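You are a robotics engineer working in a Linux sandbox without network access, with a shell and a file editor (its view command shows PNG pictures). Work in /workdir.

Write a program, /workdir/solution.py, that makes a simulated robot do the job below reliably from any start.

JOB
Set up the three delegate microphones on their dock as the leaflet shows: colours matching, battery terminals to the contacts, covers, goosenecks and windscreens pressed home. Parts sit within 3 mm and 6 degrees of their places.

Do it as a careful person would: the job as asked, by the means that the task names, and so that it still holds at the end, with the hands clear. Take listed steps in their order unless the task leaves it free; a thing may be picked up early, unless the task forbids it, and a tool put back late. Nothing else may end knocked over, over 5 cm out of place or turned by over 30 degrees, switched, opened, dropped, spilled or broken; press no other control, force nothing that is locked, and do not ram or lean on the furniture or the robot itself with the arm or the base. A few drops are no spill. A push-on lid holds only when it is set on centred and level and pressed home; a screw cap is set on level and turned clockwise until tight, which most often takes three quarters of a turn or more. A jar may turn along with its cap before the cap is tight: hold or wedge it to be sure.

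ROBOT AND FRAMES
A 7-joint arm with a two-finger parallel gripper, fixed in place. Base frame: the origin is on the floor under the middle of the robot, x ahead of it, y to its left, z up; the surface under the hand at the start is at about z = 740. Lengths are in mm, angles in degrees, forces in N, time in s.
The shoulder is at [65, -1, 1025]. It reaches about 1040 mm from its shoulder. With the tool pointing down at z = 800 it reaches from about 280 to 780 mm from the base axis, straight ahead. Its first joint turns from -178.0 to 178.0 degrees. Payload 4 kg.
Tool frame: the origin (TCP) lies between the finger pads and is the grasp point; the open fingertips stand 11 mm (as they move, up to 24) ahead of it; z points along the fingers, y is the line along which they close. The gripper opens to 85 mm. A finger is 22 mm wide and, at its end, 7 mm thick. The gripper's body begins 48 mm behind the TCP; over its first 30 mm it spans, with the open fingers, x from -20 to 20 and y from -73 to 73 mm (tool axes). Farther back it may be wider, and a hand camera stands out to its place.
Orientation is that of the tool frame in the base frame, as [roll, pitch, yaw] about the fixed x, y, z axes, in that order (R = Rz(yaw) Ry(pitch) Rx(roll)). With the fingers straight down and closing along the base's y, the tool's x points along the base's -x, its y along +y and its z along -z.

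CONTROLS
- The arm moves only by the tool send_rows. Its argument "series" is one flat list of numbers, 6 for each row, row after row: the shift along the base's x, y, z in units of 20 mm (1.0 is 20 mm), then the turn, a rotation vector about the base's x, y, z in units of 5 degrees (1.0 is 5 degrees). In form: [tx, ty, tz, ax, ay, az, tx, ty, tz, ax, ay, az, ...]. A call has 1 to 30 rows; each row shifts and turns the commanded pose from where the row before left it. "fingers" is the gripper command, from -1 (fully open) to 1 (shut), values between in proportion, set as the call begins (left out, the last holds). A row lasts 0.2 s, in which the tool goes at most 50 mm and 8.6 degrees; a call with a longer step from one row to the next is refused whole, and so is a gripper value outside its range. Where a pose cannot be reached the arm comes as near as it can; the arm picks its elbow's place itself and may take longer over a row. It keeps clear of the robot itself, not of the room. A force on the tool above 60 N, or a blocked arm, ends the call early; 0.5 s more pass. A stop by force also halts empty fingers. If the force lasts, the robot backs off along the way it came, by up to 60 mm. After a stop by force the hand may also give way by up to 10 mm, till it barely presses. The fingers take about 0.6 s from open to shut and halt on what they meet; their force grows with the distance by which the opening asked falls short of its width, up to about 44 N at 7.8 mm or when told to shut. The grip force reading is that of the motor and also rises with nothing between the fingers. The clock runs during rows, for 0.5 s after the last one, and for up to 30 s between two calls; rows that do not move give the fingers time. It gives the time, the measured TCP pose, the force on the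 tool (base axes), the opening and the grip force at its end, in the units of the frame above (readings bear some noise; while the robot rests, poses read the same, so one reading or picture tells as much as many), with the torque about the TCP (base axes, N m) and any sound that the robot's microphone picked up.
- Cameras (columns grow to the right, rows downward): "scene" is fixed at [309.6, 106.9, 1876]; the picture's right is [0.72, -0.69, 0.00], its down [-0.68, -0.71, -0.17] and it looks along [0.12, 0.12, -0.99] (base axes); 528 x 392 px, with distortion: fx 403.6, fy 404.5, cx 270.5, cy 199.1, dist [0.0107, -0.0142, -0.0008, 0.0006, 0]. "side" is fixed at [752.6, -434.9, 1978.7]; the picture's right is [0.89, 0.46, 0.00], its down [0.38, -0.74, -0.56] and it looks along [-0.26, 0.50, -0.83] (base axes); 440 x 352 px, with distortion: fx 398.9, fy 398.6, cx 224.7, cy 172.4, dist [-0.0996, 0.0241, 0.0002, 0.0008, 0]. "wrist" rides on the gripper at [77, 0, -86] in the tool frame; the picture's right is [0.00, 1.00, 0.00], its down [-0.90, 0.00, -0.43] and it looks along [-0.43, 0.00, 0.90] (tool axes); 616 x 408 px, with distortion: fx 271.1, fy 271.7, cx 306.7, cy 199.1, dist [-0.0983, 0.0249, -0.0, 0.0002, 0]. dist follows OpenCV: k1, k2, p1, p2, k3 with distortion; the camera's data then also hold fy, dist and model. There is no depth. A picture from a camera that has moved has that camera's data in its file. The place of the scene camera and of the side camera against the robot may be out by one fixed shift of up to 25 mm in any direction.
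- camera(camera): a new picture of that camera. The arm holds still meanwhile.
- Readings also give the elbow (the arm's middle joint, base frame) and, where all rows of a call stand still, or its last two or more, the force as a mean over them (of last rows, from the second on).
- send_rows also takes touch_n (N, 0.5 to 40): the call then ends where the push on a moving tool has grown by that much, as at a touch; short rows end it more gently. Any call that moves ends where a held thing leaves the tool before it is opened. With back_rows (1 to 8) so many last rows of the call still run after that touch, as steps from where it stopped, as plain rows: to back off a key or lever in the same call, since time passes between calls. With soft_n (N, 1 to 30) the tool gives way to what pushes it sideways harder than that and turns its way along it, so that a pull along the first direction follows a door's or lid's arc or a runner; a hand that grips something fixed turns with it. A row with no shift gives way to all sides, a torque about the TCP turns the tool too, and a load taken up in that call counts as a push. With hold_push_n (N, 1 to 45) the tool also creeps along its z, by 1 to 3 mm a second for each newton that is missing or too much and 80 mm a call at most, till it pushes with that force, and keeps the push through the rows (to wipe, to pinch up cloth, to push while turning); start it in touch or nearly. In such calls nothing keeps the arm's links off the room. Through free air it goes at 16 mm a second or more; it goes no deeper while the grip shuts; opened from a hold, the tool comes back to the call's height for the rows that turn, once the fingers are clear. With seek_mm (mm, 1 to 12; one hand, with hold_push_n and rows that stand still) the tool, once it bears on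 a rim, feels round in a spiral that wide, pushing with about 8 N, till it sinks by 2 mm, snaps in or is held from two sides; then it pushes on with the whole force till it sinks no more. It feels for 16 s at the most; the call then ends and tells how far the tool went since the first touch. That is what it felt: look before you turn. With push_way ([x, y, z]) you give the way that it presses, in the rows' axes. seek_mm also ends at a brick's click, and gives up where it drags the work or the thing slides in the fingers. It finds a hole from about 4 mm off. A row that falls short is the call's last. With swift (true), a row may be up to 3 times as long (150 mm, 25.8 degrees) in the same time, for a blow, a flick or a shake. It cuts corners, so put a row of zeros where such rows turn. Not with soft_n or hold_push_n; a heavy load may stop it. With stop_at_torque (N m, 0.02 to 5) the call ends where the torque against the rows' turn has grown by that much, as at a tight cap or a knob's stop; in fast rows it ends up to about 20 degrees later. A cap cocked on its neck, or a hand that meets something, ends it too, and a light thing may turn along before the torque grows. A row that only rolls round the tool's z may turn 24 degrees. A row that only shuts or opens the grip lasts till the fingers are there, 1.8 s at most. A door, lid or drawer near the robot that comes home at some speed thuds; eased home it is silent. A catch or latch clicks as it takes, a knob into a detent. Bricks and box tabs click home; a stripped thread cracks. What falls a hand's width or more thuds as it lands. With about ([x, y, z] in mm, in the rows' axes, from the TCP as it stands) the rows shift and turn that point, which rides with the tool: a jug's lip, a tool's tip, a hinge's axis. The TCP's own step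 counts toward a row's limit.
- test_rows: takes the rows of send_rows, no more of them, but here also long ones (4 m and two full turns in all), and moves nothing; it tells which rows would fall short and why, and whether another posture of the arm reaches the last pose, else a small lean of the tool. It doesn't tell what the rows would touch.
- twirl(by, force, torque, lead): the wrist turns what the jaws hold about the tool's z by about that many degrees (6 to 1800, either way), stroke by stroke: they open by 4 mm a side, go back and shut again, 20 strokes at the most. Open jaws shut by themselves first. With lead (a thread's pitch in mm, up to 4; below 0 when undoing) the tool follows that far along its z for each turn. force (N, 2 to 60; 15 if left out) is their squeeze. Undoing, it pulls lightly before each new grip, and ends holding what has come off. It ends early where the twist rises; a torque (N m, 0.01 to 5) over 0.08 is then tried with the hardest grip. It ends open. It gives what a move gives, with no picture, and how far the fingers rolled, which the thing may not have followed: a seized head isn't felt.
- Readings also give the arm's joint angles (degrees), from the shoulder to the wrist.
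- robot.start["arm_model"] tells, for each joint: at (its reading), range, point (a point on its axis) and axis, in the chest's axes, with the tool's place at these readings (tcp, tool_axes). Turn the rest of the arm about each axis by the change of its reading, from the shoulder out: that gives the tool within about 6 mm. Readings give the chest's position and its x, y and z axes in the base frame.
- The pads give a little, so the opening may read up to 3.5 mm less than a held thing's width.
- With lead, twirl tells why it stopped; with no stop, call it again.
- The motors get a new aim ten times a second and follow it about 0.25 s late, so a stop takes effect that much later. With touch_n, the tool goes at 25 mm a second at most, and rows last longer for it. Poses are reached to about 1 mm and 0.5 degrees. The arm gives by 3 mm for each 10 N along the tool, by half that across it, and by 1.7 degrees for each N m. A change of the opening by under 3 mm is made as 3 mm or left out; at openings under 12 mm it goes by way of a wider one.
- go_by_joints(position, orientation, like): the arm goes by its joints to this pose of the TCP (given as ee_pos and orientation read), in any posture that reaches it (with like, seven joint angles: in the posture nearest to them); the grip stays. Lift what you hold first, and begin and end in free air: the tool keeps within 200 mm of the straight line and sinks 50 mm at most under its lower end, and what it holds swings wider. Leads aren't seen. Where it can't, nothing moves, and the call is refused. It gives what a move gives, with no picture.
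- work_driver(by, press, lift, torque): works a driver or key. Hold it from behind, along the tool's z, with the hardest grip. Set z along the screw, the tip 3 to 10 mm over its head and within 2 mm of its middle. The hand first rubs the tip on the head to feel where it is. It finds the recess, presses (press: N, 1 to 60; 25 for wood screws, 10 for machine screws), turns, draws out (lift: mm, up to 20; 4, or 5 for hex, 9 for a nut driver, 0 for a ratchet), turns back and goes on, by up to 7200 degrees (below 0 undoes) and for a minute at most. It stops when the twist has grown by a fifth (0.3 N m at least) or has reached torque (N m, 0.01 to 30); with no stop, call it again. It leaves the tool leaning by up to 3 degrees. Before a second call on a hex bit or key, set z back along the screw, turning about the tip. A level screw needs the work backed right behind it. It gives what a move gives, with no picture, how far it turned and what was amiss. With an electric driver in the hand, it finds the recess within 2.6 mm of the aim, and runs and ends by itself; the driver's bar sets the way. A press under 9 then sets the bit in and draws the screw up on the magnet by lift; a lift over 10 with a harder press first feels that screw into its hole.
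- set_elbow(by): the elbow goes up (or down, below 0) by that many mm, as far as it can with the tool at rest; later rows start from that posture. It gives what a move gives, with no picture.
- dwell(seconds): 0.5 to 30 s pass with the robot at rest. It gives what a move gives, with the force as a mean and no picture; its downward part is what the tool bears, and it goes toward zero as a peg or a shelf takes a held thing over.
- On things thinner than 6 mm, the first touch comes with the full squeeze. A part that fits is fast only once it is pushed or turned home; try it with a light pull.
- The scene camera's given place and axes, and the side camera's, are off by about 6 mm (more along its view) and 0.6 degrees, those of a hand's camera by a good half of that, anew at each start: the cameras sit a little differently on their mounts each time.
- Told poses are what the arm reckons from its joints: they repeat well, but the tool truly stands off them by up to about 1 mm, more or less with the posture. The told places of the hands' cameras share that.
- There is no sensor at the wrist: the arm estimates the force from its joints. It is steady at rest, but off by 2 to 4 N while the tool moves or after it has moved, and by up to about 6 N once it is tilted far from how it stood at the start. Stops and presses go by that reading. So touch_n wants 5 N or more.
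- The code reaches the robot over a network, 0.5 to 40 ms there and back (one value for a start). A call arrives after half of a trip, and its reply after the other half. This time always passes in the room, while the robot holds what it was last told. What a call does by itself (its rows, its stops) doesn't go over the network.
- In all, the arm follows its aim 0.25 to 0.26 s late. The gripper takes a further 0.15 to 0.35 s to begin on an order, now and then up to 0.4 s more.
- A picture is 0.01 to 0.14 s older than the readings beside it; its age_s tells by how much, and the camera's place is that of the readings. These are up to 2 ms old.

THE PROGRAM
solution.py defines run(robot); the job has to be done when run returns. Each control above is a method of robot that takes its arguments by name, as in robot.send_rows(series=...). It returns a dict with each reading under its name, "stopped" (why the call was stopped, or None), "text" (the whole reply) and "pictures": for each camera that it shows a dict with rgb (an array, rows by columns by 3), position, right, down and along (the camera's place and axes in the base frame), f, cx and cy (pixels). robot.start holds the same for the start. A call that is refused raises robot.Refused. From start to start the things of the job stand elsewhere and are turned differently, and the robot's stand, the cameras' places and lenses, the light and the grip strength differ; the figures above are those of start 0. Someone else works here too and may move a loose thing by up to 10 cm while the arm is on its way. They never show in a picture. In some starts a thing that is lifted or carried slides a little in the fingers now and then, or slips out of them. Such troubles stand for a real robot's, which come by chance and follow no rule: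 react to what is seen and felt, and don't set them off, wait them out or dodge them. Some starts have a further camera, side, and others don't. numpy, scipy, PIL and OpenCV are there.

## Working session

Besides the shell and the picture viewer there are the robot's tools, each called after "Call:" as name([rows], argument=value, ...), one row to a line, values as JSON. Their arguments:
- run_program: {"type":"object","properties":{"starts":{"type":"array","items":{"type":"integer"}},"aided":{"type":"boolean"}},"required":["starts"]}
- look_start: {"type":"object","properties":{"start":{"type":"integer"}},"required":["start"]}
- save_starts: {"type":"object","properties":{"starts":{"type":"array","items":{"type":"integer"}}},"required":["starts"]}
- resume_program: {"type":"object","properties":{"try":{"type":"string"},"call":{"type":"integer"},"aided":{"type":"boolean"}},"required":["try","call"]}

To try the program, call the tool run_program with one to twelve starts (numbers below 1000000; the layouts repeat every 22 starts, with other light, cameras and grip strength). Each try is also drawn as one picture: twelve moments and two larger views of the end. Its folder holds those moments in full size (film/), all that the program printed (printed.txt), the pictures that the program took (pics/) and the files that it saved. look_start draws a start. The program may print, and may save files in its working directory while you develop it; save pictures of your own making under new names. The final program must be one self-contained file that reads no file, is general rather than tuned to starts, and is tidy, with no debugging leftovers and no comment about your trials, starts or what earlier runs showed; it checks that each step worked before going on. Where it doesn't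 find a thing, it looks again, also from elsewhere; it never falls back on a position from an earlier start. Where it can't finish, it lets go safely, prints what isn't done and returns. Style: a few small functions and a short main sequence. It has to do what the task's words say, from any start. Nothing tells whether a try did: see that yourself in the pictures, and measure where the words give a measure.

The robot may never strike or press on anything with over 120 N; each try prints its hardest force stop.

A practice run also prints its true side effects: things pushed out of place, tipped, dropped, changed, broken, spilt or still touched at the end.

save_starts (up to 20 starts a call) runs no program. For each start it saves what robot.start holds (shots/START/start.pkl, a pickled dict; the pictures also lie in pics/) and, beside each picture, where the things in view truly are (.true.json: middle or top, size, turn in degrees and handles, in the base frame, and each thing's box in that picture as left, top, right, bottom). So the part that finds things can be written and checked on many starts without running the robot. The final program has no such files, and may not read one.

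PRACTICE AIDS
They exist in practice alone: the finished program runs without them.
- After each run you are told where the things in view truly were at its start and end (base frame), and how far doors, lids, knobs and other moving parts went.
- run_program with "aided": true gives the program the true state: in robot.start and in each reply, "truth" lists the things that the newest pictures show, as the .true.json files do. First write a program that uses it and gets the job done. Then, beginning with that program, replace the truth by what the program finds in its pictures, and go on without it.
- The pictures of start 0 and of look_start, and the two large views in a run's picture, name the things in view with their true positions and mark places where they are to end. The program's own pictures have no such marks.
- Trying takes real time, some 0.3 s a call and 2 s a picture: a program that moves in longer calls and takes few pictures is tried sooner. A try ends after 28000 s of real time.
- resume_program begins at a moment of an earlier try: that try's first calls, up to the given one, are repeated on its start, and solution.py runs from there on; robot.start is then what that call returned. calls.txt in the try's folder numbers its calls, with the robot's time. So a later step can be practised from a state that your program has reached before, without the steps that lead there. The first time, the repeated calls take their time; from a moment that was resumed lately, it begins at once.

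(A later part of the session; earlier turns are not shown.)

View /workdir/v/a.png

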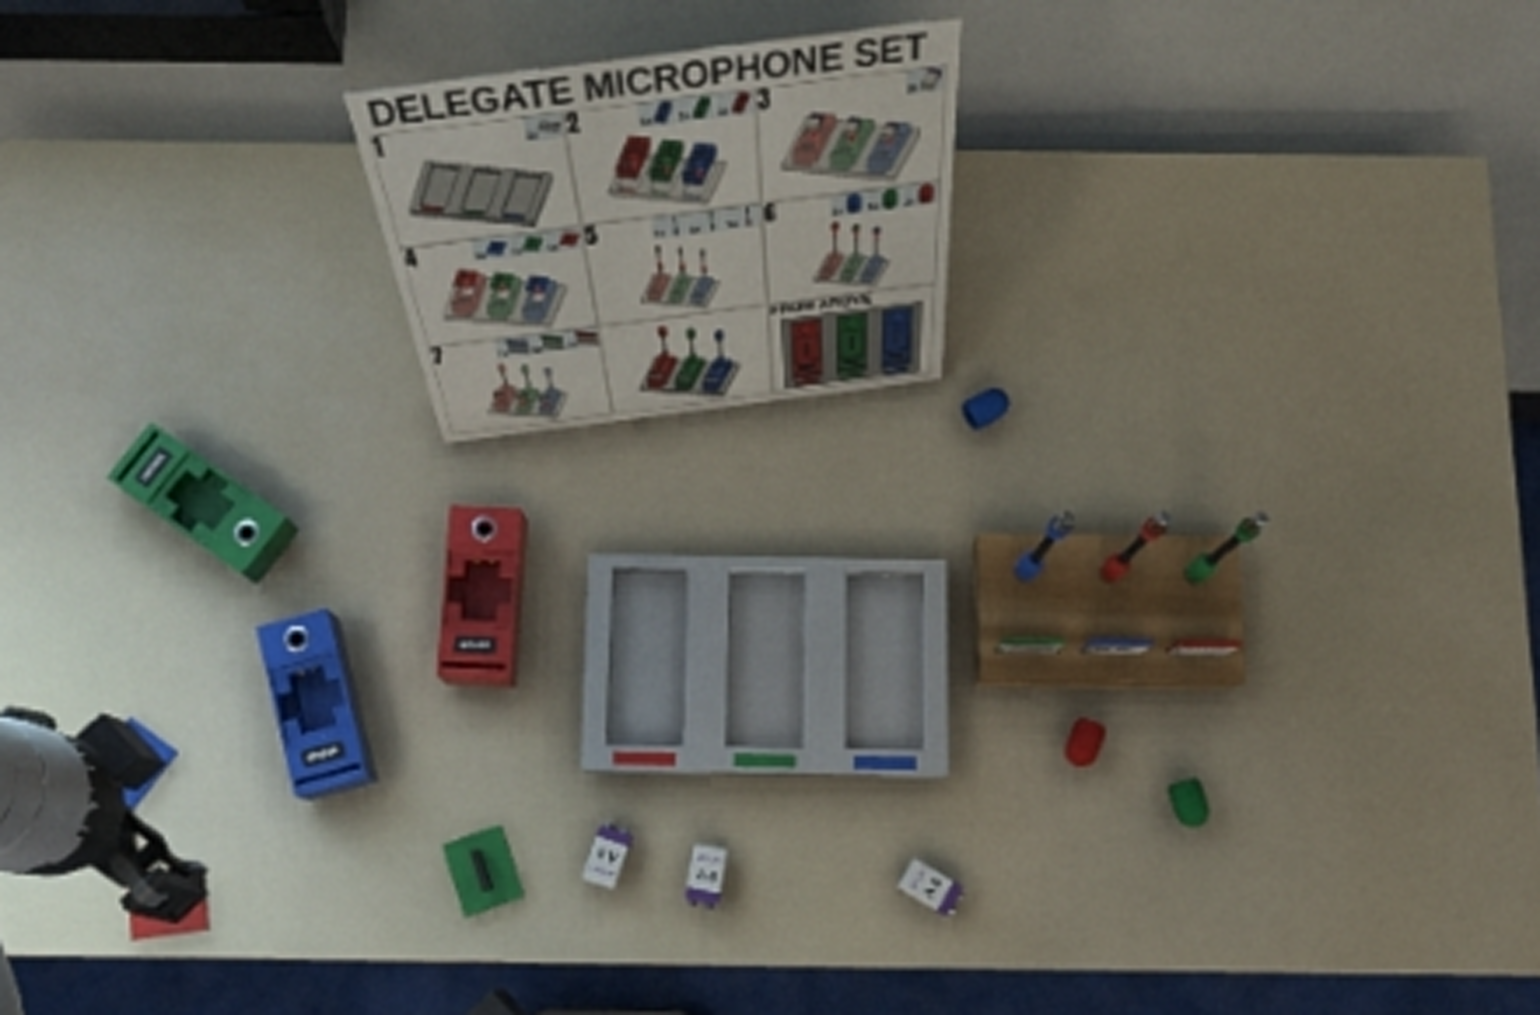

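View /workdir/v/m0.png

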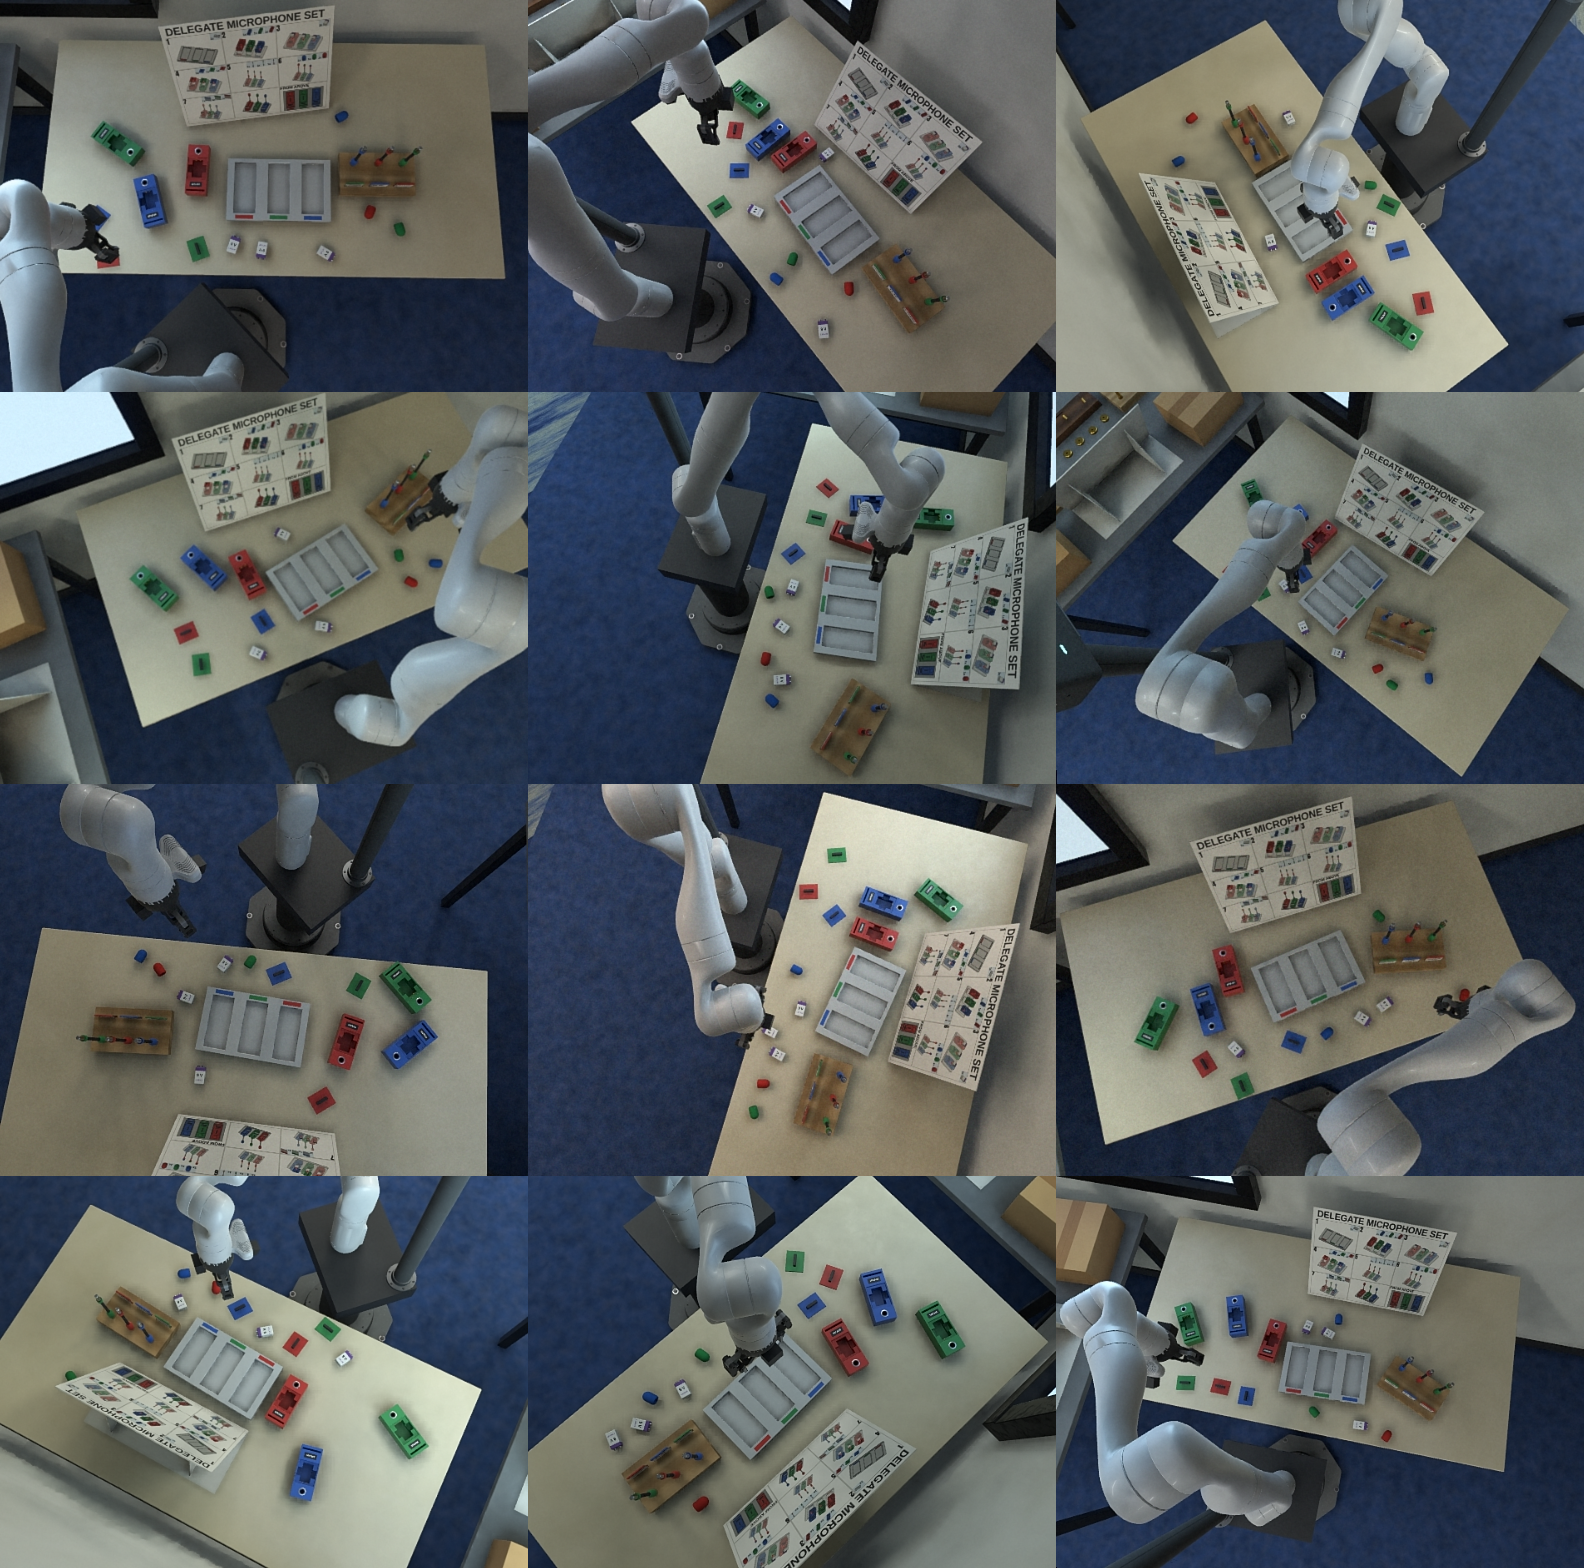

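View /workdir/v/m1.png

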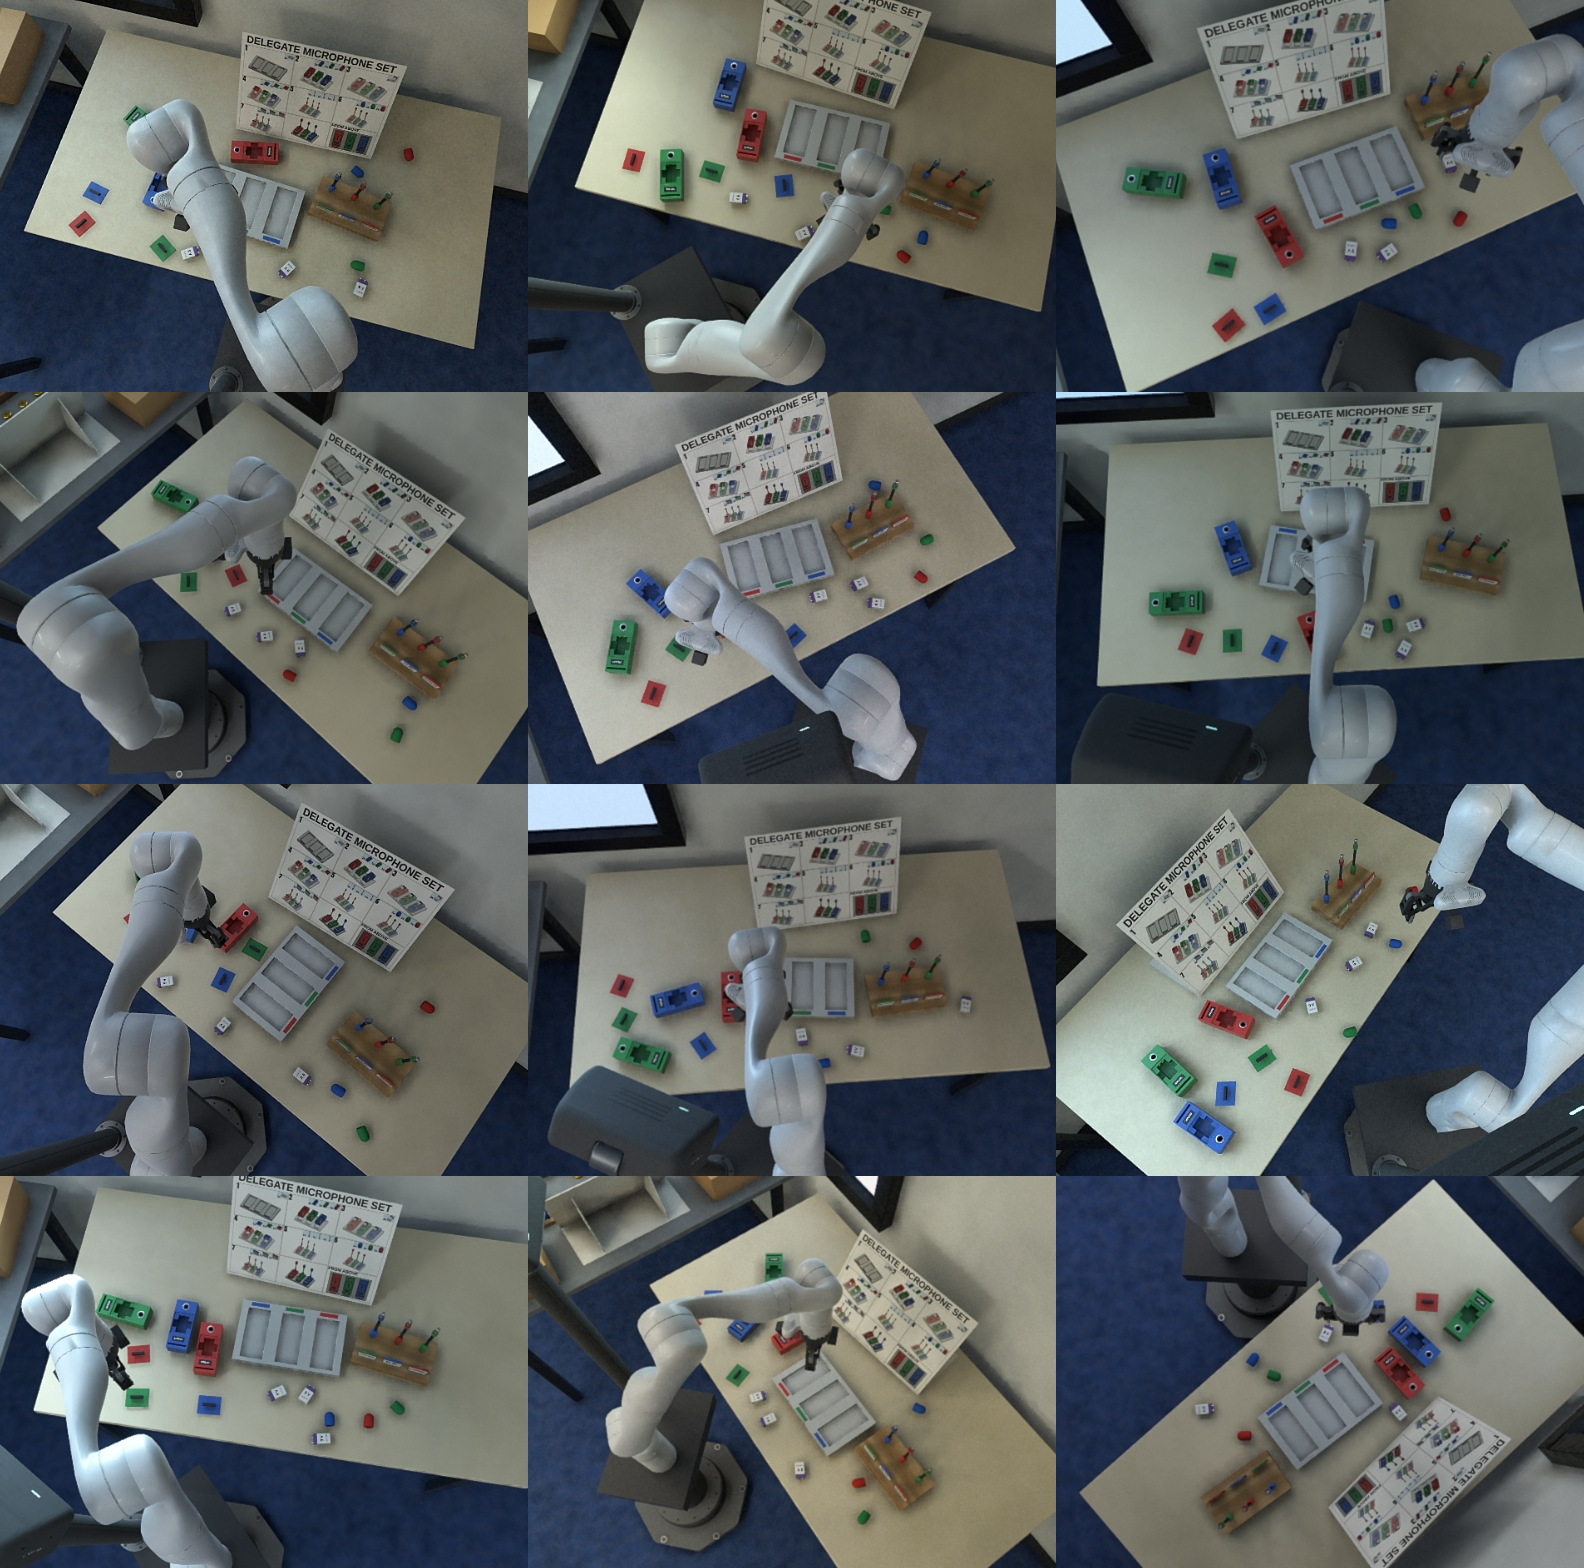

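```bash
cd /workdir; cat > tab.py <<'E'
import json,pickle,numpy as np
for i in range(26):
    d=pickle.load(open(f'shots/{i}/start.pkl','rb'))
    th={}
    for c in d['pictures']:
        for x in json.load(open(f'shots/{i}/pics/000_{c}.true.json'))['things']:
            th[(x['name'],tuple(x['centre']))]=x
    print('==',i,list(d['pictures']),d['ee_pos'],d['orientation'],d['joint angles'],d['chest position'],d['arm_model']['point'][1])
    by={}
    for (n,c),x in th.items(): by.setdefault(n,[]).append(x)
    for n in sorted(by):
        print('   ',n,by[n][0]['size'],' '.join('(%d,%d,%d|%d,%d r%d)'%(*x['centre'],x['yaw'],x['tilt'],np.hypot(x['centre'][0]-60,x['centre'][1])) for x in by[n]))
E
python3 tab.py
```

```text
== 0 ['scene', 'wrist', 'side'] [114.9, 412.4, 1010.3] [-180.0, 0.0, 179.9] [81.6, 16.7, -0.9, 93.4, 0.3, 69.9, 97.4] [0.1, -0.0, 1025.0] [65.3, -0.8, 0.0]
    battery cover [50.0, 61.0, 14.0] (26,444,747|54,0 r445) (221,289,747|155,0 r330)
    block battery [26.0, 48.0, 18.0] (466,31,749|-166,0 r407) (301,228,749|-62,0 r331) (345,161,749|125,0 r327)
    charging dock [290.0, 175.0, 23.0] (497,249,751|-45,0 r502)
    delegate unit [58.0, 140.0, 36.0] (372,449,758|-47,0 r546) (261,666,758|-169,0 r695) (217,475,758|-29,0 r500)
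    foam windscreen [26.0, 26.0, 37.0] (633,26,753|-74,90 r573) (659,-65,753|-119,90 r602)
    gooseneck [18.0, 18.0, 165.0] (745,108,837|45,0 r693) (793,60,837|45,0 r735)
    name plate [48.0, 3.0, 44.0] (748,16,778|-45,0 r688) (652,112,778|-45,0 r602) (700,64,778|-45,0 r643)
== 1 ['scene', 'wrist', 'side'] [241.2, 391.3, 1056.8] [-179.9, -0.1, 180.0] [65.0, 17.1, 0.0, 84.1, 0.0, 79.0, 115.0] [0.1, 0.0, 1024.8] [64.9, -2.3, 0.0]
    battery cover [50.0, 61.0, 14.0] (205,553,747|-1,0 r571) (194,288,747|130,0 r317)
    block battery [26.0, 48.0, 18.0] (530,-37,749|10,0 r471) (306,280,749|68,0 r372) (509,483,749|134,0 r659)
    charging dock [290.0, 175.0, 23.0] (518,275,751|-49,0 r534)
    delegate unit [58.0, 140.0, 36.0] (406,482,758|-46,0 r593) (238,664,758|-127,0 r687) (320,518,758|-42,0 r579)
    foam windscreen [26.0, 26.0, 37.0] (596,73,753|-150,90 r540) (431,146,753|74,90 r398)
    gooseneck [18.0, 18.0, 165.0] (764,108,837|38,0 r712) (806,55,837|38,0 r748)
    name plate [48.0, 3.0, 44.0] (757,16,778|-52,0 r697) (672,122,778|-52,0 r624) (714,69,778|-52,0 r657)
== 2 ['scene', 'wrist', 'side'] [514.6, 176.8, 1015.4] [180.0, 0.1, -180.0] [-2.5, 31.1, -40.1, 77.7, 19.9, 78.1, 142.4] [-0.1, 0.1, 1024.9] [59.8, -5.4, 0.0]
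    battery cover [50.0, 61.0, 14.0] (370,480,747|-24,0 r571) (280,189,747|30,0 r290)
    block battery [26.0, 48.0, 18.0] (639,95,749|-16,0 r586) (377,-226,749|173,0 r389) (368,221,749|136,0 r379)
    charging dock [290.0, 175.0, 23.0] (505,51,751|-90,0 r447)
    delegate unit [58.0, 140.0, 36.0] (539,264,758|89,0 r546) (475,487,758|22,0 r639) (542,351,758|-91,0 r596)
    foam windscreen [26.0, 26.0, 37.0] (640,-393,753|-61,90 r700) (291,109,753|139,90 r255)
    gooseneck [18.0, 18.0, 165.0] (536,-215,837|0,0 r522) (536,-283,837|0,0 r553)
    name plate [48.0, 3.0, 44.0] (473,-282,778|-90,0 r500) (474,-146,778|-90,0 r438) (473,-214,778|-90,0 r465)
== 3 ['scene', 'wrist', 'side'] [417.4, -302.2, 1035.9] [-180.0, 0.0, -180.0] [-32.4, 22.4, 12.1, 80.4, -4.7, 77.6, -135.4] [0.1, 0.0, 1024.8] [57.1, -4.5, 0.0]
    battery cover [50.0, 61.0, 14.0] (442,352,747|2,0 r519) (340,342,747|-104,0 r442)
    block battery [26.0, 48.0, 18.0] (306,-26,749|149,0 r247) (618,-23,749|-49,0 r558) (306,179,749|133,0 r304)
    charging dock [290.0, 175.0, 23.0] (461,-88,751|-79,0 r410)
    delegate unit [58.0, 140.0, 36.0] (534,124,758|-85,0 r489) (598,393,758|-63,0 r666) (602,236,758|-65,0 r591)
    foam windscreen [26.0, 26.0, 37.0] (329,-324,753|142,90 r421) (417,-326,753|164,90 r483)
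    gooseneck [18.0, 18.0, 165.0] (606,-407,837|22,0 r681) (632,-470,837|22,0 r740)
    name plate [48.0, 3.0, 44.0] (573,-494,778|-68,0 r712) (522,-368,778|-68,0 r590) (547,-431,778|-68,0 r650)
== 4 ['scene', 'wrist', 'side'] [540.7, -51.9, 981.1] [-180.0, 0.0, 180.0] [21.3, 30.9, 44.7, 84.9, -22.2, 73.3, -154.2] [0.0, 0.1, 1024.9] [61.9, -5.0, 0.0]
    battery cover [50.0, 61.0, 14.0] (357,290,747|57,0 r415) (349,168,747|89,0 r334)
    block battery [26.0, 48.0, 18.0] (333,-213,749|67,0 r346) (335,-90,749|173,0 r289) (377,-359,749|-72,0 r478)
    charging dock [290.0, 175.0, 23.0] (515,-111,751|-84,0 r468)
    delegate unit [58.0, 140.0, 36.0] (479,121,758|-98,0 r436) (702,245,758|-81,0 r687) (513,246,758|-76,0 r515)
    foam windscreen [26.0, 26.0, 37.0] (317,-317,753|-172,90 r408) (270,-120,753|121,90 r241)
    gooseneck [18.0, 18.0, 165.0] (610,-437,837|-19,0 r702) (587,-501,837|-19,0 r727)
    name plate [48.0, 3.0, 44.0] (528,-480,778|-109,0 r670) (573,-352,778|-109,0 r622) (550,-416,778|-109,0 r642)
== 5 ['scene', 'wrist', 'side'] [245.7, 383.0, 1015.3] [180.0, 0.0, -179.9] [63.6, 17.7, -0.4, 91.0, 0.1, 71.2, 116.0] [-0.1, -0.1, 1024.9] [64.8, -2.4, 0.0]
    battery cover [50.0, 61.0, 14.0] (2,489,747|135,0 r492) (101,397,747|-158,0 r399)
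    block battery [26.0, 48.0, 18.0] (353,145,749|-115,0 r326) (191,402,749|-147,0 r422) (242,246,749|-162,0 r306)
    charging dock [290.0, 175.0, 23.0] (398,367,751|41,0 r498)
    delegate unit [58.0, 140.0, 36.0] (331,566,758|-51,0 r627) (108,753,758|-163,0 r754) (228,645,758|-59,0 r666)
    foam windscreen [26.0, 26.0, 37.0] (480,79,753|-59,90 r427) (517,21,753|139,90 r457)
    gooseneck [18.0, 18.0, 165.0] (583,213,837|62,0 r564) (643,181,837|62,0 r610)
    name plate [48.0, 3.0, 44.0] (613,125,778|-28,0 r566) (493,189,778|-28,0 r472) (553,157,778|-28,0 r517)
== 6 ['scene', 'wrist', 'side'] [452.6, 79.8, 1083.0] [179.9, -0.1, -180.0] [-32.7, 23.8, -66.0, 84.1, 21.5, 86.0, 147.1] [-0.0, -0.1, 1024.7] [57.1, -4.5, 0.0]
    battery cover [50.0, 61.0, 14.0] (451,600,747|80,0 r716) (166,429,747|-69,0 r441)
    block battery [26.0, 48.0, 18.0] (420,140,749|105,0 r386) (566,145,749|-149,0 r526) (663,340,749|137,0 r692)
    charging dock [290.0, 175.0, 23.0] (470,330,751|-49,0 r526)
    delegate unit [58.0, 140.0, 36.0] (300,522,758|-59,0 r574) (75,513,758|-1,0 r513) (172,636,758|-92,0 r645)
    foam windscreen [26.0, 26.0, 37.0] (576,33,753|-86,90 r517) (360,181,753|-163,90 r350)
    gooseneck [18.0, 18.0, 165.0] (752,151,837|48,0 r708) (803,105,837|48,0 r750)
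    name plate [48.0, 3.0, 44.0] (761,58,778|-42,0 r703) (660,149,778|-42,0 r618) (710,104,778|-42,0 r658)
== 7 ['scene', 'wrist', 'side'] [273.9, -343.6, 993.7] [180.0, 0.0, -180.0] [-58.2, 16.1, 0.2, 97.5, 0.0, 66.4, -121.7] [-0.0, -0.0, 1025.0] [55.4, -2.8, 0.0]
    battery cover [50.0, 61.0, 14.0] (288,96,747|-73,0 r247) (344,242,747|-70,0 r373)
    block battery [26.0, 48.0, 18.0] (336,-429,749|78,0 r510) (368,-276,749|2,0 r413) (295,-370,749|79,0 r438)
    charging dock [290.0, 175.0, 23.0] (540,-203,751|-100,0 r521)
    delegate unit [58.0, 140.0, 36.0] (525,11,758|-96,0 r465) (694,173,758|-116,0 r657) (528,115,758|-95,0 r481)
    foam windscreen [26.0, 26.0, 37.0] (323,-525,753|97,90 r587) (320,-613,753|-58,90 r665)
    gooseneck [18.0, 18.0, 165.0] (531,-502,837|-1,0 r688) (529,-570,837|-1,0 r738)
    name plate [48.0, 3.0, 44.0] (466,-568,778|-91,0 r698) (469,-432,778|-91,0 r594) (468,-500,778|-91,0 r645)
== 8 ['scene', 'wrist', 'side'] [533.6, -100.9, 1016.0] [180.0, 0.0, 180.0] [13.6, 28.6, 42.0, 80.4, -19.1, 78.1, -151.2] [0.0, -0.0, 1024.8] [61.3, -5.2, 0.0]
    battery cover [50.0, 61.0, 14.0] (160,426,747|151,0 r437) (156,302,747|-39,0 r316)
    block battery [26.0, 48.0, 18.0] (478,82,749|173,0 r425) (236,363,749|163,0 r403) (546,43,749|-118,0 r487)
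    charging dock [290.0, 175.0, 23.0] (519,283,751|-39,0 r539)
    delegate unit [58.0, 140.0, 36.0] (424,496,758|-46,0 r615) (199,600,758|-85,0 r615) (298,491,758|137,0 r545)
    foam windscreen [26.0, 26.0, 37.0] (677,-151,753|-74,90 r635) (782,175,753|-110,90 r742)
    gooseneck [18.0, 18.0, 165.0] (744,68,837|31,0 r687) (779,9,837|31,0 r719)
    name plate [48.0, 3.0, 44.0] (725,-23,778|-59,0 r665) (655,94,778|-59,0 r602) (690,35,778|-59,0 r630)
== 9 ['scene', 'wrist', 'side'] [468.8, 146.8, 1044.0] [180.0, 0.0, -180.0] [-13.3, 25.1, -50.3, 84.3, 19.4, 79.6, 142.2] [0.0, 0.0, 1024.8] [58.8, -5.2, 0.0]
    battery cover [50.0, 61.0, 14.0] (310,269,747|-54,0 r367) (206,255,747|32,0 r293)
    block battery [26.0, 48.0, 18.0] (592,44,749|-174,0 r533) (384,208,749|-97,0 r385) (192,355,749|108,0 r378)
    charging dock [290.0, 175.0, 23.0] (528,276,751|-49,0 r543)
    delegate unit [58.0, 140.0, 36.0] (390,425,758|131,0 r538) (113,603,758|-164,0 r605) (401,626,758|-33,0 r712)
    foam windscreen [26.0, 26.0, 37.0] (479,36,753|-6,90 r420) (946,168,753|-75,90 r901)
    gooseneck [18.0, 18.0, 165.0] (745,88,837|40,0 r690) (788,35,837|40,0 r728)
    name plate [48.0, 3.0, 44.0] (739,-5,778|-50,0 r679) (653,100,778|-50,0 r601) (696,47,778|-50,0 r637)
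== 10 ['scene', 'wrist', 'side'] [514.6, -117.1, 1033.8] [180.0, 0.1, 180.0] [13.6, 26.2, 44.6, 81.3, -18.4, 79.8, -148.8] [0.1, 0.0, 1024.9] [61.3, -5.2, 0.0]
    battery cover [50.0, 61.0, 14.0] (416,198,747|-153,0 r407) (314,155,747|-137,0 r297)
    block battery [26.0, 48.0, 18.0] (368,-509,749|-106,0 r594) (384,-434,749|-55,0 r541) (382,-299,749|78,0 r439)
    charging dock [290.0, 175.0, 23.0] (543,-147,751|92,0 r504)
    delegate unit [58.0, 140.0, 36.0] (586,83,758|-103,0 r532) (720,301,758|-105,0 r725) (546,243,758|-118,0 r543)
    foam windscreen [26.0, 26.0, 37.0] (633,-444,753|2,90 r724) (352,-204,753|13,90 r356)
    gooseneck [18.0, 18.0, 165.0] (543,-441,837|-3,0 r654) (539,-509,837|-3,0 r698)
    name plate [48.0, 3.0, 44.0] (477,-505,778|-93,0 r654) (485,-370,778|-93,0 r563) (481,-437,778|-93,0 r606)
== 11 ['scene', 'wrist', 'side'] [355.1, 292.2, 1023.9] [180.0, 0.0, 180.0] [42.1, 16.1, -3.3, 91.7, 1.0, 72.3, 134.5] [-0.1, -0.0, 1024.7] [63.6, -4.0, 0.0]
    battery cover [50.0, 61.0, 14.0] (332,273,747|179,0 r385) (321,393,747|10,0 r471)
    block battery [26.0, 48.0, 18.0] (588,-49,749|-18,0 r530) (594,25,749|78,0 r534) (296,-217,749|-177,0 r320)
    charging dock [290.0, 175.0, 23.0] (446,-67,751|-87,0 r391)
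    delegate unit [58.0, 140.0, 36.0] (520,133,758|-95,0 r478) (522,431,758|-59,0 r631) (583,274,758|-71,0 r590)
    foam windscreen [26.0, 26.0, 37.0] (280,-307,753|-92,90 r377) (311,-56,753|53,90 r257)
    gooseneck [18.0, 18.0, 165.0] (478,-378,837|-24,0 r563) (450,-440,837|-24,0 r587)
    name plate [48.0, 3.0, 44.0] (393,-414,778|-114,0 r531) (448,-290,778|-114,0 r484) (420,-352,778|-114,0 r503)
== 12 ['scene', 'wrist', 'side'] [349.8, 298.2, 1067.0] [-179.9, 0.0, 180.0] [43.2, 14.8, -3.2, 85.4, 0.9, 79.9, 133.5] [0.0, -0.2, 1024.6] [63.7, -3.9, 0.0]
    battery cover [50.0, 61.0, 14.0] (252,692,747|-121,0 r718) (242,444,747|-33,0 r479)
    block battery [26.0, 48.0, 18.0] (273,-121,749|-100,0 r244) (269,88,749|58,0 r226) (248,362,749|-146,0 r407)
    charging dock [290.0, 175.0, 23.0] (423,239,751|-94,0 r434)
    delegate unit [58.0, 140.0, 36.0] (580,261,758|11,0 r581) (580,596,758|158,0 r790) (416,497,758|84,0 r611)
    foam windscreen [26.0, 26.0, 37.0] (689,-187,753|-77,90 r656) (330,-100,753|88,90 r287)
    gooseneck [18.0, 18.0, 165.0] (511,-50,837|-8,0 r453) (502,-117,837|-8,0 r457)
    name plate [48.0, 3.0, 44.0] (439,-108,778|-98,0 r394) (459,26,778|-98,0 r399) (449,-41,778|-98,0 r391)
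== 13 ['scene', 'wrist', 'side'] [541.4, 46.1, 984.8] [-180.0, 0.0, 180.0] [-25.3, 36.5, -53.8, 82.1, 29.6, 76.2, 150.0] [-0.2, 0.0, 1024.8] [57.7, -4.9, 0.0]
    battery cover [50.0, 61.0, 14.0] (134,510,747|138,0 r515) (308,372,747|-136,0 r447)
    block battery [26.0, 48.0, 18.0] (576,53,749|-35,0 r518) (444,92,749|-96,0 r394) (336,266,749|-123,0 r383)
    charging dock [290.0, 175.0, 23.0] (641,277,751|-44,0 r643)
    delegate unit [58.0, 140.0, 36.0] (454,403,758|-40,0 r563) (208,411,758|-27,0 r436) (472,566,758|-44,0 r700)
    foam windscreen [26.0, 26.0, 37.0] (638,-93,753|-161,90 r585) (661,41,753|136,90 r602)
    gooseneck [18.0, 18.0, 165.0] (845,7,837|38,0 r785) (887,-47,837|38,0 r828)
    name plate [48.0, 3.0, 44.0] (837,-85,778|-52,0 r781) (754,22,778|-52,0 r694) (796,-32,778|-52,0 r736)
== 14 ['scene', 'wrist', 'side'] [440.2, 133.2, 1060.9] [180.0, 0.0, 180.0] [-23.6, 23.9, -63.3, 87.3, 21.5, 82.0, 139.3] [-0.0, -0.1, 1024.7] [57.8, -4.9, 0.0]
    battery cover [50.0, 61.0, 14.0] (1,482,747|-118,0 r485) (121,554,747|-171,0 r557)
    block battery [26.0, 48.0, 18.0] (560,124,749|128,0 r515) (262,278,749|104,0 r343) (289,197,749|55,0 r302)
    charging dock [290.0, 175.0, 23.0] (442,329,751|-47,0 r504)
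    delegate unit [58.0, 140.0, 36.0] (233,450,758|141,0 r482) (246,789,758|15,0 r810) (317,638,758|-50,0 r687)
    foam windscreen [26.0, 26.0, 37.0] (430,58,753|-109,90 r374) (410,163,753|-135,90 r386)
    gooseneck [18.0, 18.0, 165.0] (733,187,837|42,0 r698) (779,137,837|42,0 r731)
    name plate [48.0, 3.0, 44.0] (732,94,778|-48,0 r678) (641,195,778|-48,0 r612) (686,145,778|-48,0 r642)
== 15 ['scene', 'wrist', 'side'] [348.5, 299.5, 1043.3] [179.9, -0.1, 179.9] [45.3, 15.4, -0.7, 89.0, 0.1, 75.7, 134.0] [-0.1, -0.1, 1024.9] [63.8, -3.8, 0.0]
    battery cover [50.0, 61.0, 14.0] (257,405,747|23,0 r450) (113,392,747|0,0 r395)
    block battery [26.0, 48.0, 18.0] (335,210,749|94,0 r346) (434,169,749|-179,0 r410) (245,295,749|106,0 r348)
    charging dock [290.0, 175.0, 23.0] (488,315,751|-42,0 r531)
    delegate unit [58.0, 140.0, 36.0] (309,633,758|155,0 r680) (69,676,758|-121,0 r676) (164,520,758|-163,0 r530)
    foam windscreen [26.0, 26.0, 37.0] (398,97,753|-125,90 r351) (672,-70,753|61,90 r615)
    gooseneck [18.0, 18.0, 165.0] (765,150,837|48,0 r720) (816,104,837|48,0 r763)
    name plate [48.0, 3.0, 44.0] (774,57,778|-42,0 r716) (672,148,778|-42,0 r629) (723,103,778|-42,0 r670)
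== 16 ['scene', 'wrist', 'side'] [196.2, 415.5, 1052.9] [-179.9, 0.1, -179.8] [72.6, 17.9, 1.2, 83.7, -0.3, 78.5, 108.9] [-0.1, -0.2, 1024.8] [65.1, -1.6, 0.0]
    battery cover [50.0, 61.0, 14.0] (28,591,747|-89,0 r591) (163,570,747|-16,0 r579)
    block battery [26.0, 48.0, 18.0] (419,250,749|33,0 r437) (488,152,749|42,0 r454) (448,91,749|10,0 r398)
    charging dock [290.0, 175.0, 23.0] (485,394,751|-56,0 r579)
    delegate unit [58.0, 140.0, 36.0] (287,509,758|-32,0 r557) (118,714,758|-77,0 r716) (283,692,758|-24,0 r727)
    foam windscreen [26.0, 26.0, 37.0] (559,-13,753|165,90 r499) (673,2,753|134,90 r613)
    gooseneck [18.0, 18.0, 165.0] (686,183,837|47,0 r652) (736,136,837|47,0 r689)
    name plate [48.0, 3.0, 44.0] (693,90,778|-43,0 r639) (594,183,778|-43,0 r564) (644,136,778|-43,0 r599)
== 17 ['scene', 'wrist', 'side'] [369.2, 275.4, 1086.0] [179.9, 0.1, 179.7] [34.4, 14.3, -9.4, 82.7, 2.3, 83.1, 135.9] [-0.0, 0.3, 1024.8] [63.0, -4.4, 0.0]
    battery cover [50.0, 61.0, 14.0] (59,494,747|114,0 r494) (134,414,747|-45,0 r420)
    block battery [26.0, 48.0, 18.0] (395,165,749|-67,0 r373) (413,58,749|101,0 r357) (488,76,749|-120,0 r434)
    charging dock [290.0, 175.0, 23.0] (441,386,751|123,0 r542)
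    delegate unit [58.0, 140.0, 36.0] (284,247,758|-26,0 r333) (108,590,758|44,0 r591) (319,586,758|-27,0 r640)
    foam windscreen [26.0, 26.0, 37.0] (787,211,753|-56,90 r757) (435,129,753|-131,90 r396)
    gooseneck [18.0, 18.0, 165.0] (723,99,837|28,0 r670) (755,39,837|28,0 r696)
    name plate [48.0, 3.0, 44.0] (700,9,778|-62,0 r640) (635,128,778|-62,0 r589) (668,69,778|-62,0 r611)
== 18 ['scene', 'wrist', 'side'] [474.2, 265.0, 1001.2] [180.0, 0.0, 180.0] [21.6, 28.2, -17.6, 79.1, 8.5, 74.0, 140.5] [-0.1, -0.1, 1024.7] [62.0, -5.0, 0.0]
    battery cover [50.0, 61.0, 14.0] (427,535,747|168,0 r648) (578,205,747|-171,0 r557)
    block battery [26.0, 48.0, 18.0] (348,131,749|88,0 r316) (381,-123,749|-180,0 r343) (343,340,749|48,0 r442)
    charging dock [290.0, 175.0, 23.0] (561,65,751|0,0 r505)
    delegate unit [58.0, 140.0, 36.0] (588,288,758|-93,0 r601) (543,591,758|142,0 r763) (537,405,758|107,0 r625)
    foam windscreen [26.0, 26.0, 37.0] (746,-281,753|-171,90 r741) (364,-334,753|-120,90 r451)
    gooseneck [18.0, 18.0, 165.0] (571,-228,837|-2,0 r559) (568,-296,837|-2,0 r587)
    name plate [48.0, 3.0, 44.0] (505,-294,778|-92,0 r533) (511,-158,778|-92,0 r477) (508,-226,778|-92,0 r501)
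== 19 ['scene', 'wrist', 'side'] [313.4, 314.3, 984.7] [179.9, -0.1, 179.9] [50.4, 16.5, -0.6, 98.8, 0.1, 64.8, 128.9] [0.1, 0.0, 1024.8] [64.1, -3.4, 0.0]
    battery cover [50.0, 61.0, 14.0] (130,727,747|113,0 r730) (66,646,747|108,0 r646)
    block battery [26.0, 48.0, 18.0] (727,-48,749|-63,0 r668) (419,102,749|29,0 r373) (352,236,749|140,0 r375)
    charging dock [290.0, 175.0, 23.0] (463,330,751|-50,0 r520)
    delegate unit [58.0, 140.0, 36.0] (311,460,758|-45,0 r524) (30,528,758|24,0 r528) (202,568,758|-122,0 r585)
    foam windscreen [26.0, 26.0, 37.0] (781,169,753|95,90 r740) (708,297,753|49,90 r712)
    gooseneck [18.0, 18.0, 165.0] (662,125,837|50,0 r614) (713,81,837|50,0 r658)
    name plate [48.0, 3.0, 44.0] (673,33,778|-40,0 r613) (569,121,778|-40,0 r523) (621,77,778|-40,0 r566)
== 20 ['scene', 'wrist', 'side'] [459.9, 3.0, 1054.7] [-180.0, 0.0, 179.9] [-48.0, 44.0, -95.9, 88.6, 43.9, 95.1, 134.6] [0.2, 0.1, 1024.8] [56.0, -3.6, 0.0]
    battery cover [50.0, 61.0, 14.0] (200,360,747|-121,0 r386) (280,443,747|27,0 r494)
    block battery [26.0, 48.0, 18.0] (505,145,749|18,0 r468) (401,288,749|-86,0 r446) (605,70,749|53,0 r549)
    charging dock [290.0, 175.0, 23.0] (542,355,751|-43,0 r598)
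    delegate unit [58.0, 140.0, 36.0] (399,524,758|149,0 r624) (286,683,758|-49,0 r719) (130,602,758|138,0 r606)
    foam windscreen [26.0, 26.0, 37.0] (719,-85,753|164,90 r664) (304,198,753|95,90 r314)
    gooseneck [18.0, 18.0, 165.0] (763,137,837|42,0 r716) (808,86,837|42,0 r752)
    name plate [48.0, 3.0, 44.0] (761,44,778|-48,0 r702) (670,145,778|-48,0 r626) (716,95,778|-48,0 r662)
== 21 ['scene', 'wrist', 'side'] [146.7, 435.9, 1049.2] [-180.0, 0.0, 180.0] [75.2, 19.1, -4.9, 82.7, 1.6, 78.2, 99.9] [0.0, 0.1, 1024.9] [65.2, -1.4, 0.0]
    battery cover [50.0, 61.0, 14.0] (197,562,747|-121,0 r578) (129,460,747|53,0 r465)
    block battery [26.0, 48.0, 18.0] (455,84,749|56,0 r403) (498,199,749|-72,0 r481) (434,249,749|79,0 r449)
    charging dock [290.0, 175.0, 23.0] (556,352,751|134,0 r608)
    delegate unit [58.0, 140.0, 36.0] (357,455,758|-43,0 r543) (232,682,758|-143,0 r703) (337,551,758|-46,0 r616)
    foam windscreen [26.0, 26.0, 37.0] (584,48,753|123,90 r526) (666,28,753|-82,90 r606)
    gooseneck [18.0, 18.0, 165.0] (775,168,837|36,0 r734) (815,113,837|36,0 r763)
    name plate [48.0, 3.0, 44.0] (764,76,778|-54,0 r708) (684,185,778|-54,0 r650) (724,130,778|-54,0 r676)
== 22 ['scene', 'wrist', 'side'] [456.2, 295.6, 989.0] [179.9, 0.0, 179.9] [26.7, 28.8, -16.0, 80.2, 8.0, 72.1, 136.7] [0.1, 0.1, 1024.9] [62.4, -4.8, 0.0]
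    battery cover [50.0, 61.0, 14.0] (26,444,747|54,0 r445) (222,289,747|155,0 r331)
    block battery [26.0, 48.0, 18.0] (466,31,749|-166,0 r407) (301,228,749|-62,0 r331) (345,161,749|125,0 r327)
    charging dock [290.0, 175.0, 23.0] (497,249,751|-45,0 r502)
    delegate unit [58.0, 140.0, 36.0] (372,449,758|-47,0 r546) (261,666,758|-169,0 r695) (217,475,758|-29,0 r500)
    foam windscreen [26.0, 26.0, 37.0] (633,26,753|-74,90 r573) (659,-65,753|-119,90 r602)
    gooseneck [18.0, 18.0, 165.0] (745,108,837|45,0 r693) (793,60,837|45,0 r735)
    name plate [48.0, 3.0, 44.0] (748,15,778|-45,0 r688) (652,112,778|-45,0 r602) (700,63,778|-45,0 r643)
== 23 ['scene', 'wrist', 'side'] [318.6, 331.3, 1038.2] [179.9, 0.0, 180.0] [50.3, 16.1, -2.0, 89.0, 0.6, 74.9, 127.6] [-0.1, 0.3, 1024.9] [64.1, -3.4, 0.0]
    battery cover [50.0, 61.0, 14.0] (205,553,747|-1,0 r571) (194,288,747|130,0 r317)
    block battery [26.0, 48.0, 18.0] (530,-37,749|10,0 r471) (306,280,749|68,0 r372) (509,482,749|134,0 r658)
    charging dock [290.0, 175.0, 23.0] (518,275,751|-49,0 r534)
    delegate unit [58.0, 140.0, 36.0] (407,482,758|-46,0 r593) (238,664,758|-127,0 r687) (320,518,758|-42,0 r579)
    foam windscreen [26.0, 26.0, 37.0] (596,73,753|-151,90 r540) (432,146,753|74,90 r399)
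    gooseneck [18.0, 18.0, 165.0] (764,108,837|38,0 r712) (806,55,837|38,0 r748)
    name plate [48.0, 3.0, 44.0] (757,15,778|-52,0 r697) (672,122,778|-52,0 r624) (714,69,778|-52,0 r657)
== 24 ['scene', 'wrist', 'side'] [520.1, -157.0, 990.3] [180.0, 0.0, -179.9] [6.4, 30.0, 41.1, 83.3, -19.9, 74.2, -143.6] [0.0, -0.1, 1024.8] [60.6, -5.3, 0.0]
    battery cover [50.0, 61.0, 14.0] (370,480,747|-24,0 r571) (280,189,747|30,0 r290)
    block battery [26.0, 48.0, 18.0] (639,95,749|-16,0 r586) (377,-226,749|173,0 r389) (368,221,749|136,0 r379)
    charging dock [290.0, 175.0, 23.0] (505,51,751|-90,0 r447)
    delegate unit [58.0, 140.0, 36.0] (539,264,758|89,0 r546) (475,487,758|22,0 r639) (542,351,758|-91,0 r596)
    foam windscreen [26.0, 26.0, 37.0] (640,-393,753|-61,90 r700) (291,109,753|139,90 r255)
    gooseneck [18.0, 18.0, 165.0] (536,-215,837|0,0 r522) (536,-283,837|0,0 r553)
    name plate [48.0, 3.0, 44.0] (473,-282,778|-90,0 r500) (474,-146,778|-90,0 r438) (473,-214,778|-90,0 r465)
== 25 ['scene', 'wrist', 'side'] [411.5, -252.0, 1091.4] [-180.0, 0.0, -180.0] [-13.0, 17.5, 32.4, 79.4, -9.3, 85.8, -135.1] [0.0, -0.0, 1024.9] [58.8, -5.2, 0.0]
    battery cover [50.0, 61.0, 14.0] (442,352,747|2,0 r519) (340,342,747|-104,0 r442)
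    block battery [26.0, 48.0, 18.0] (306,-26,749|149,0 r247) (618,-23,749|-49,0 r558) (306,179,749|133,0 r304)
    charging dock [290.0, 175.0, 23.0] (461,-88,751|-79,0 r410)
    delegate unit [58.0, 140.0, 36.0] (534,124,758|-85,0 r489) (598,393,758|-63,0 r666) (602,236,758|-65,0 r591)
    foam windscreen [26.0, 26.0, 37.0] (329,-324,753|142,90 r421) (417,-326,753|164,90 r483)
    gooseneck [18.0, 18.0, 165.0] (606,-407,837|22,0 r681) (632,-470,837|22,0 r740)
    name plate [48.0, 3.0, 44.0] (573,-494,778|-68,0 r712) (522,-368,778|-68,0 r590) (547,-431,778|-68,0 r650)
```

Call:
look_start(start=5)

```text
t: 0.0
ee_pos: [245.7, 383.0, 1015.3]
orientation: [180.0, 0.0, -179.9]
force: [0.0, 0.0, 0.0]
torque: [0.0, 0.0, 0.0]
gripper_width: 85.3
finger_force: 0.0
joint angles: [63.6, 17.7, -0.4, 91.0, 0.1, 71.2, 116.0]
elbow: [122.1, 111.8, 1426.0]
chest position: [-0.1, -0.1, 1024.9]
chest axes: [[1.0, -0.0002, 0.0], [0.0002, 1.0, 0.0], [0.0, 0.0, 1.0]]
pictures: runs/003_start5/pics/000_scene.png, runs/003_start5/pics/000_wrist.png, runs/003_start5/pics/000_side.png
```

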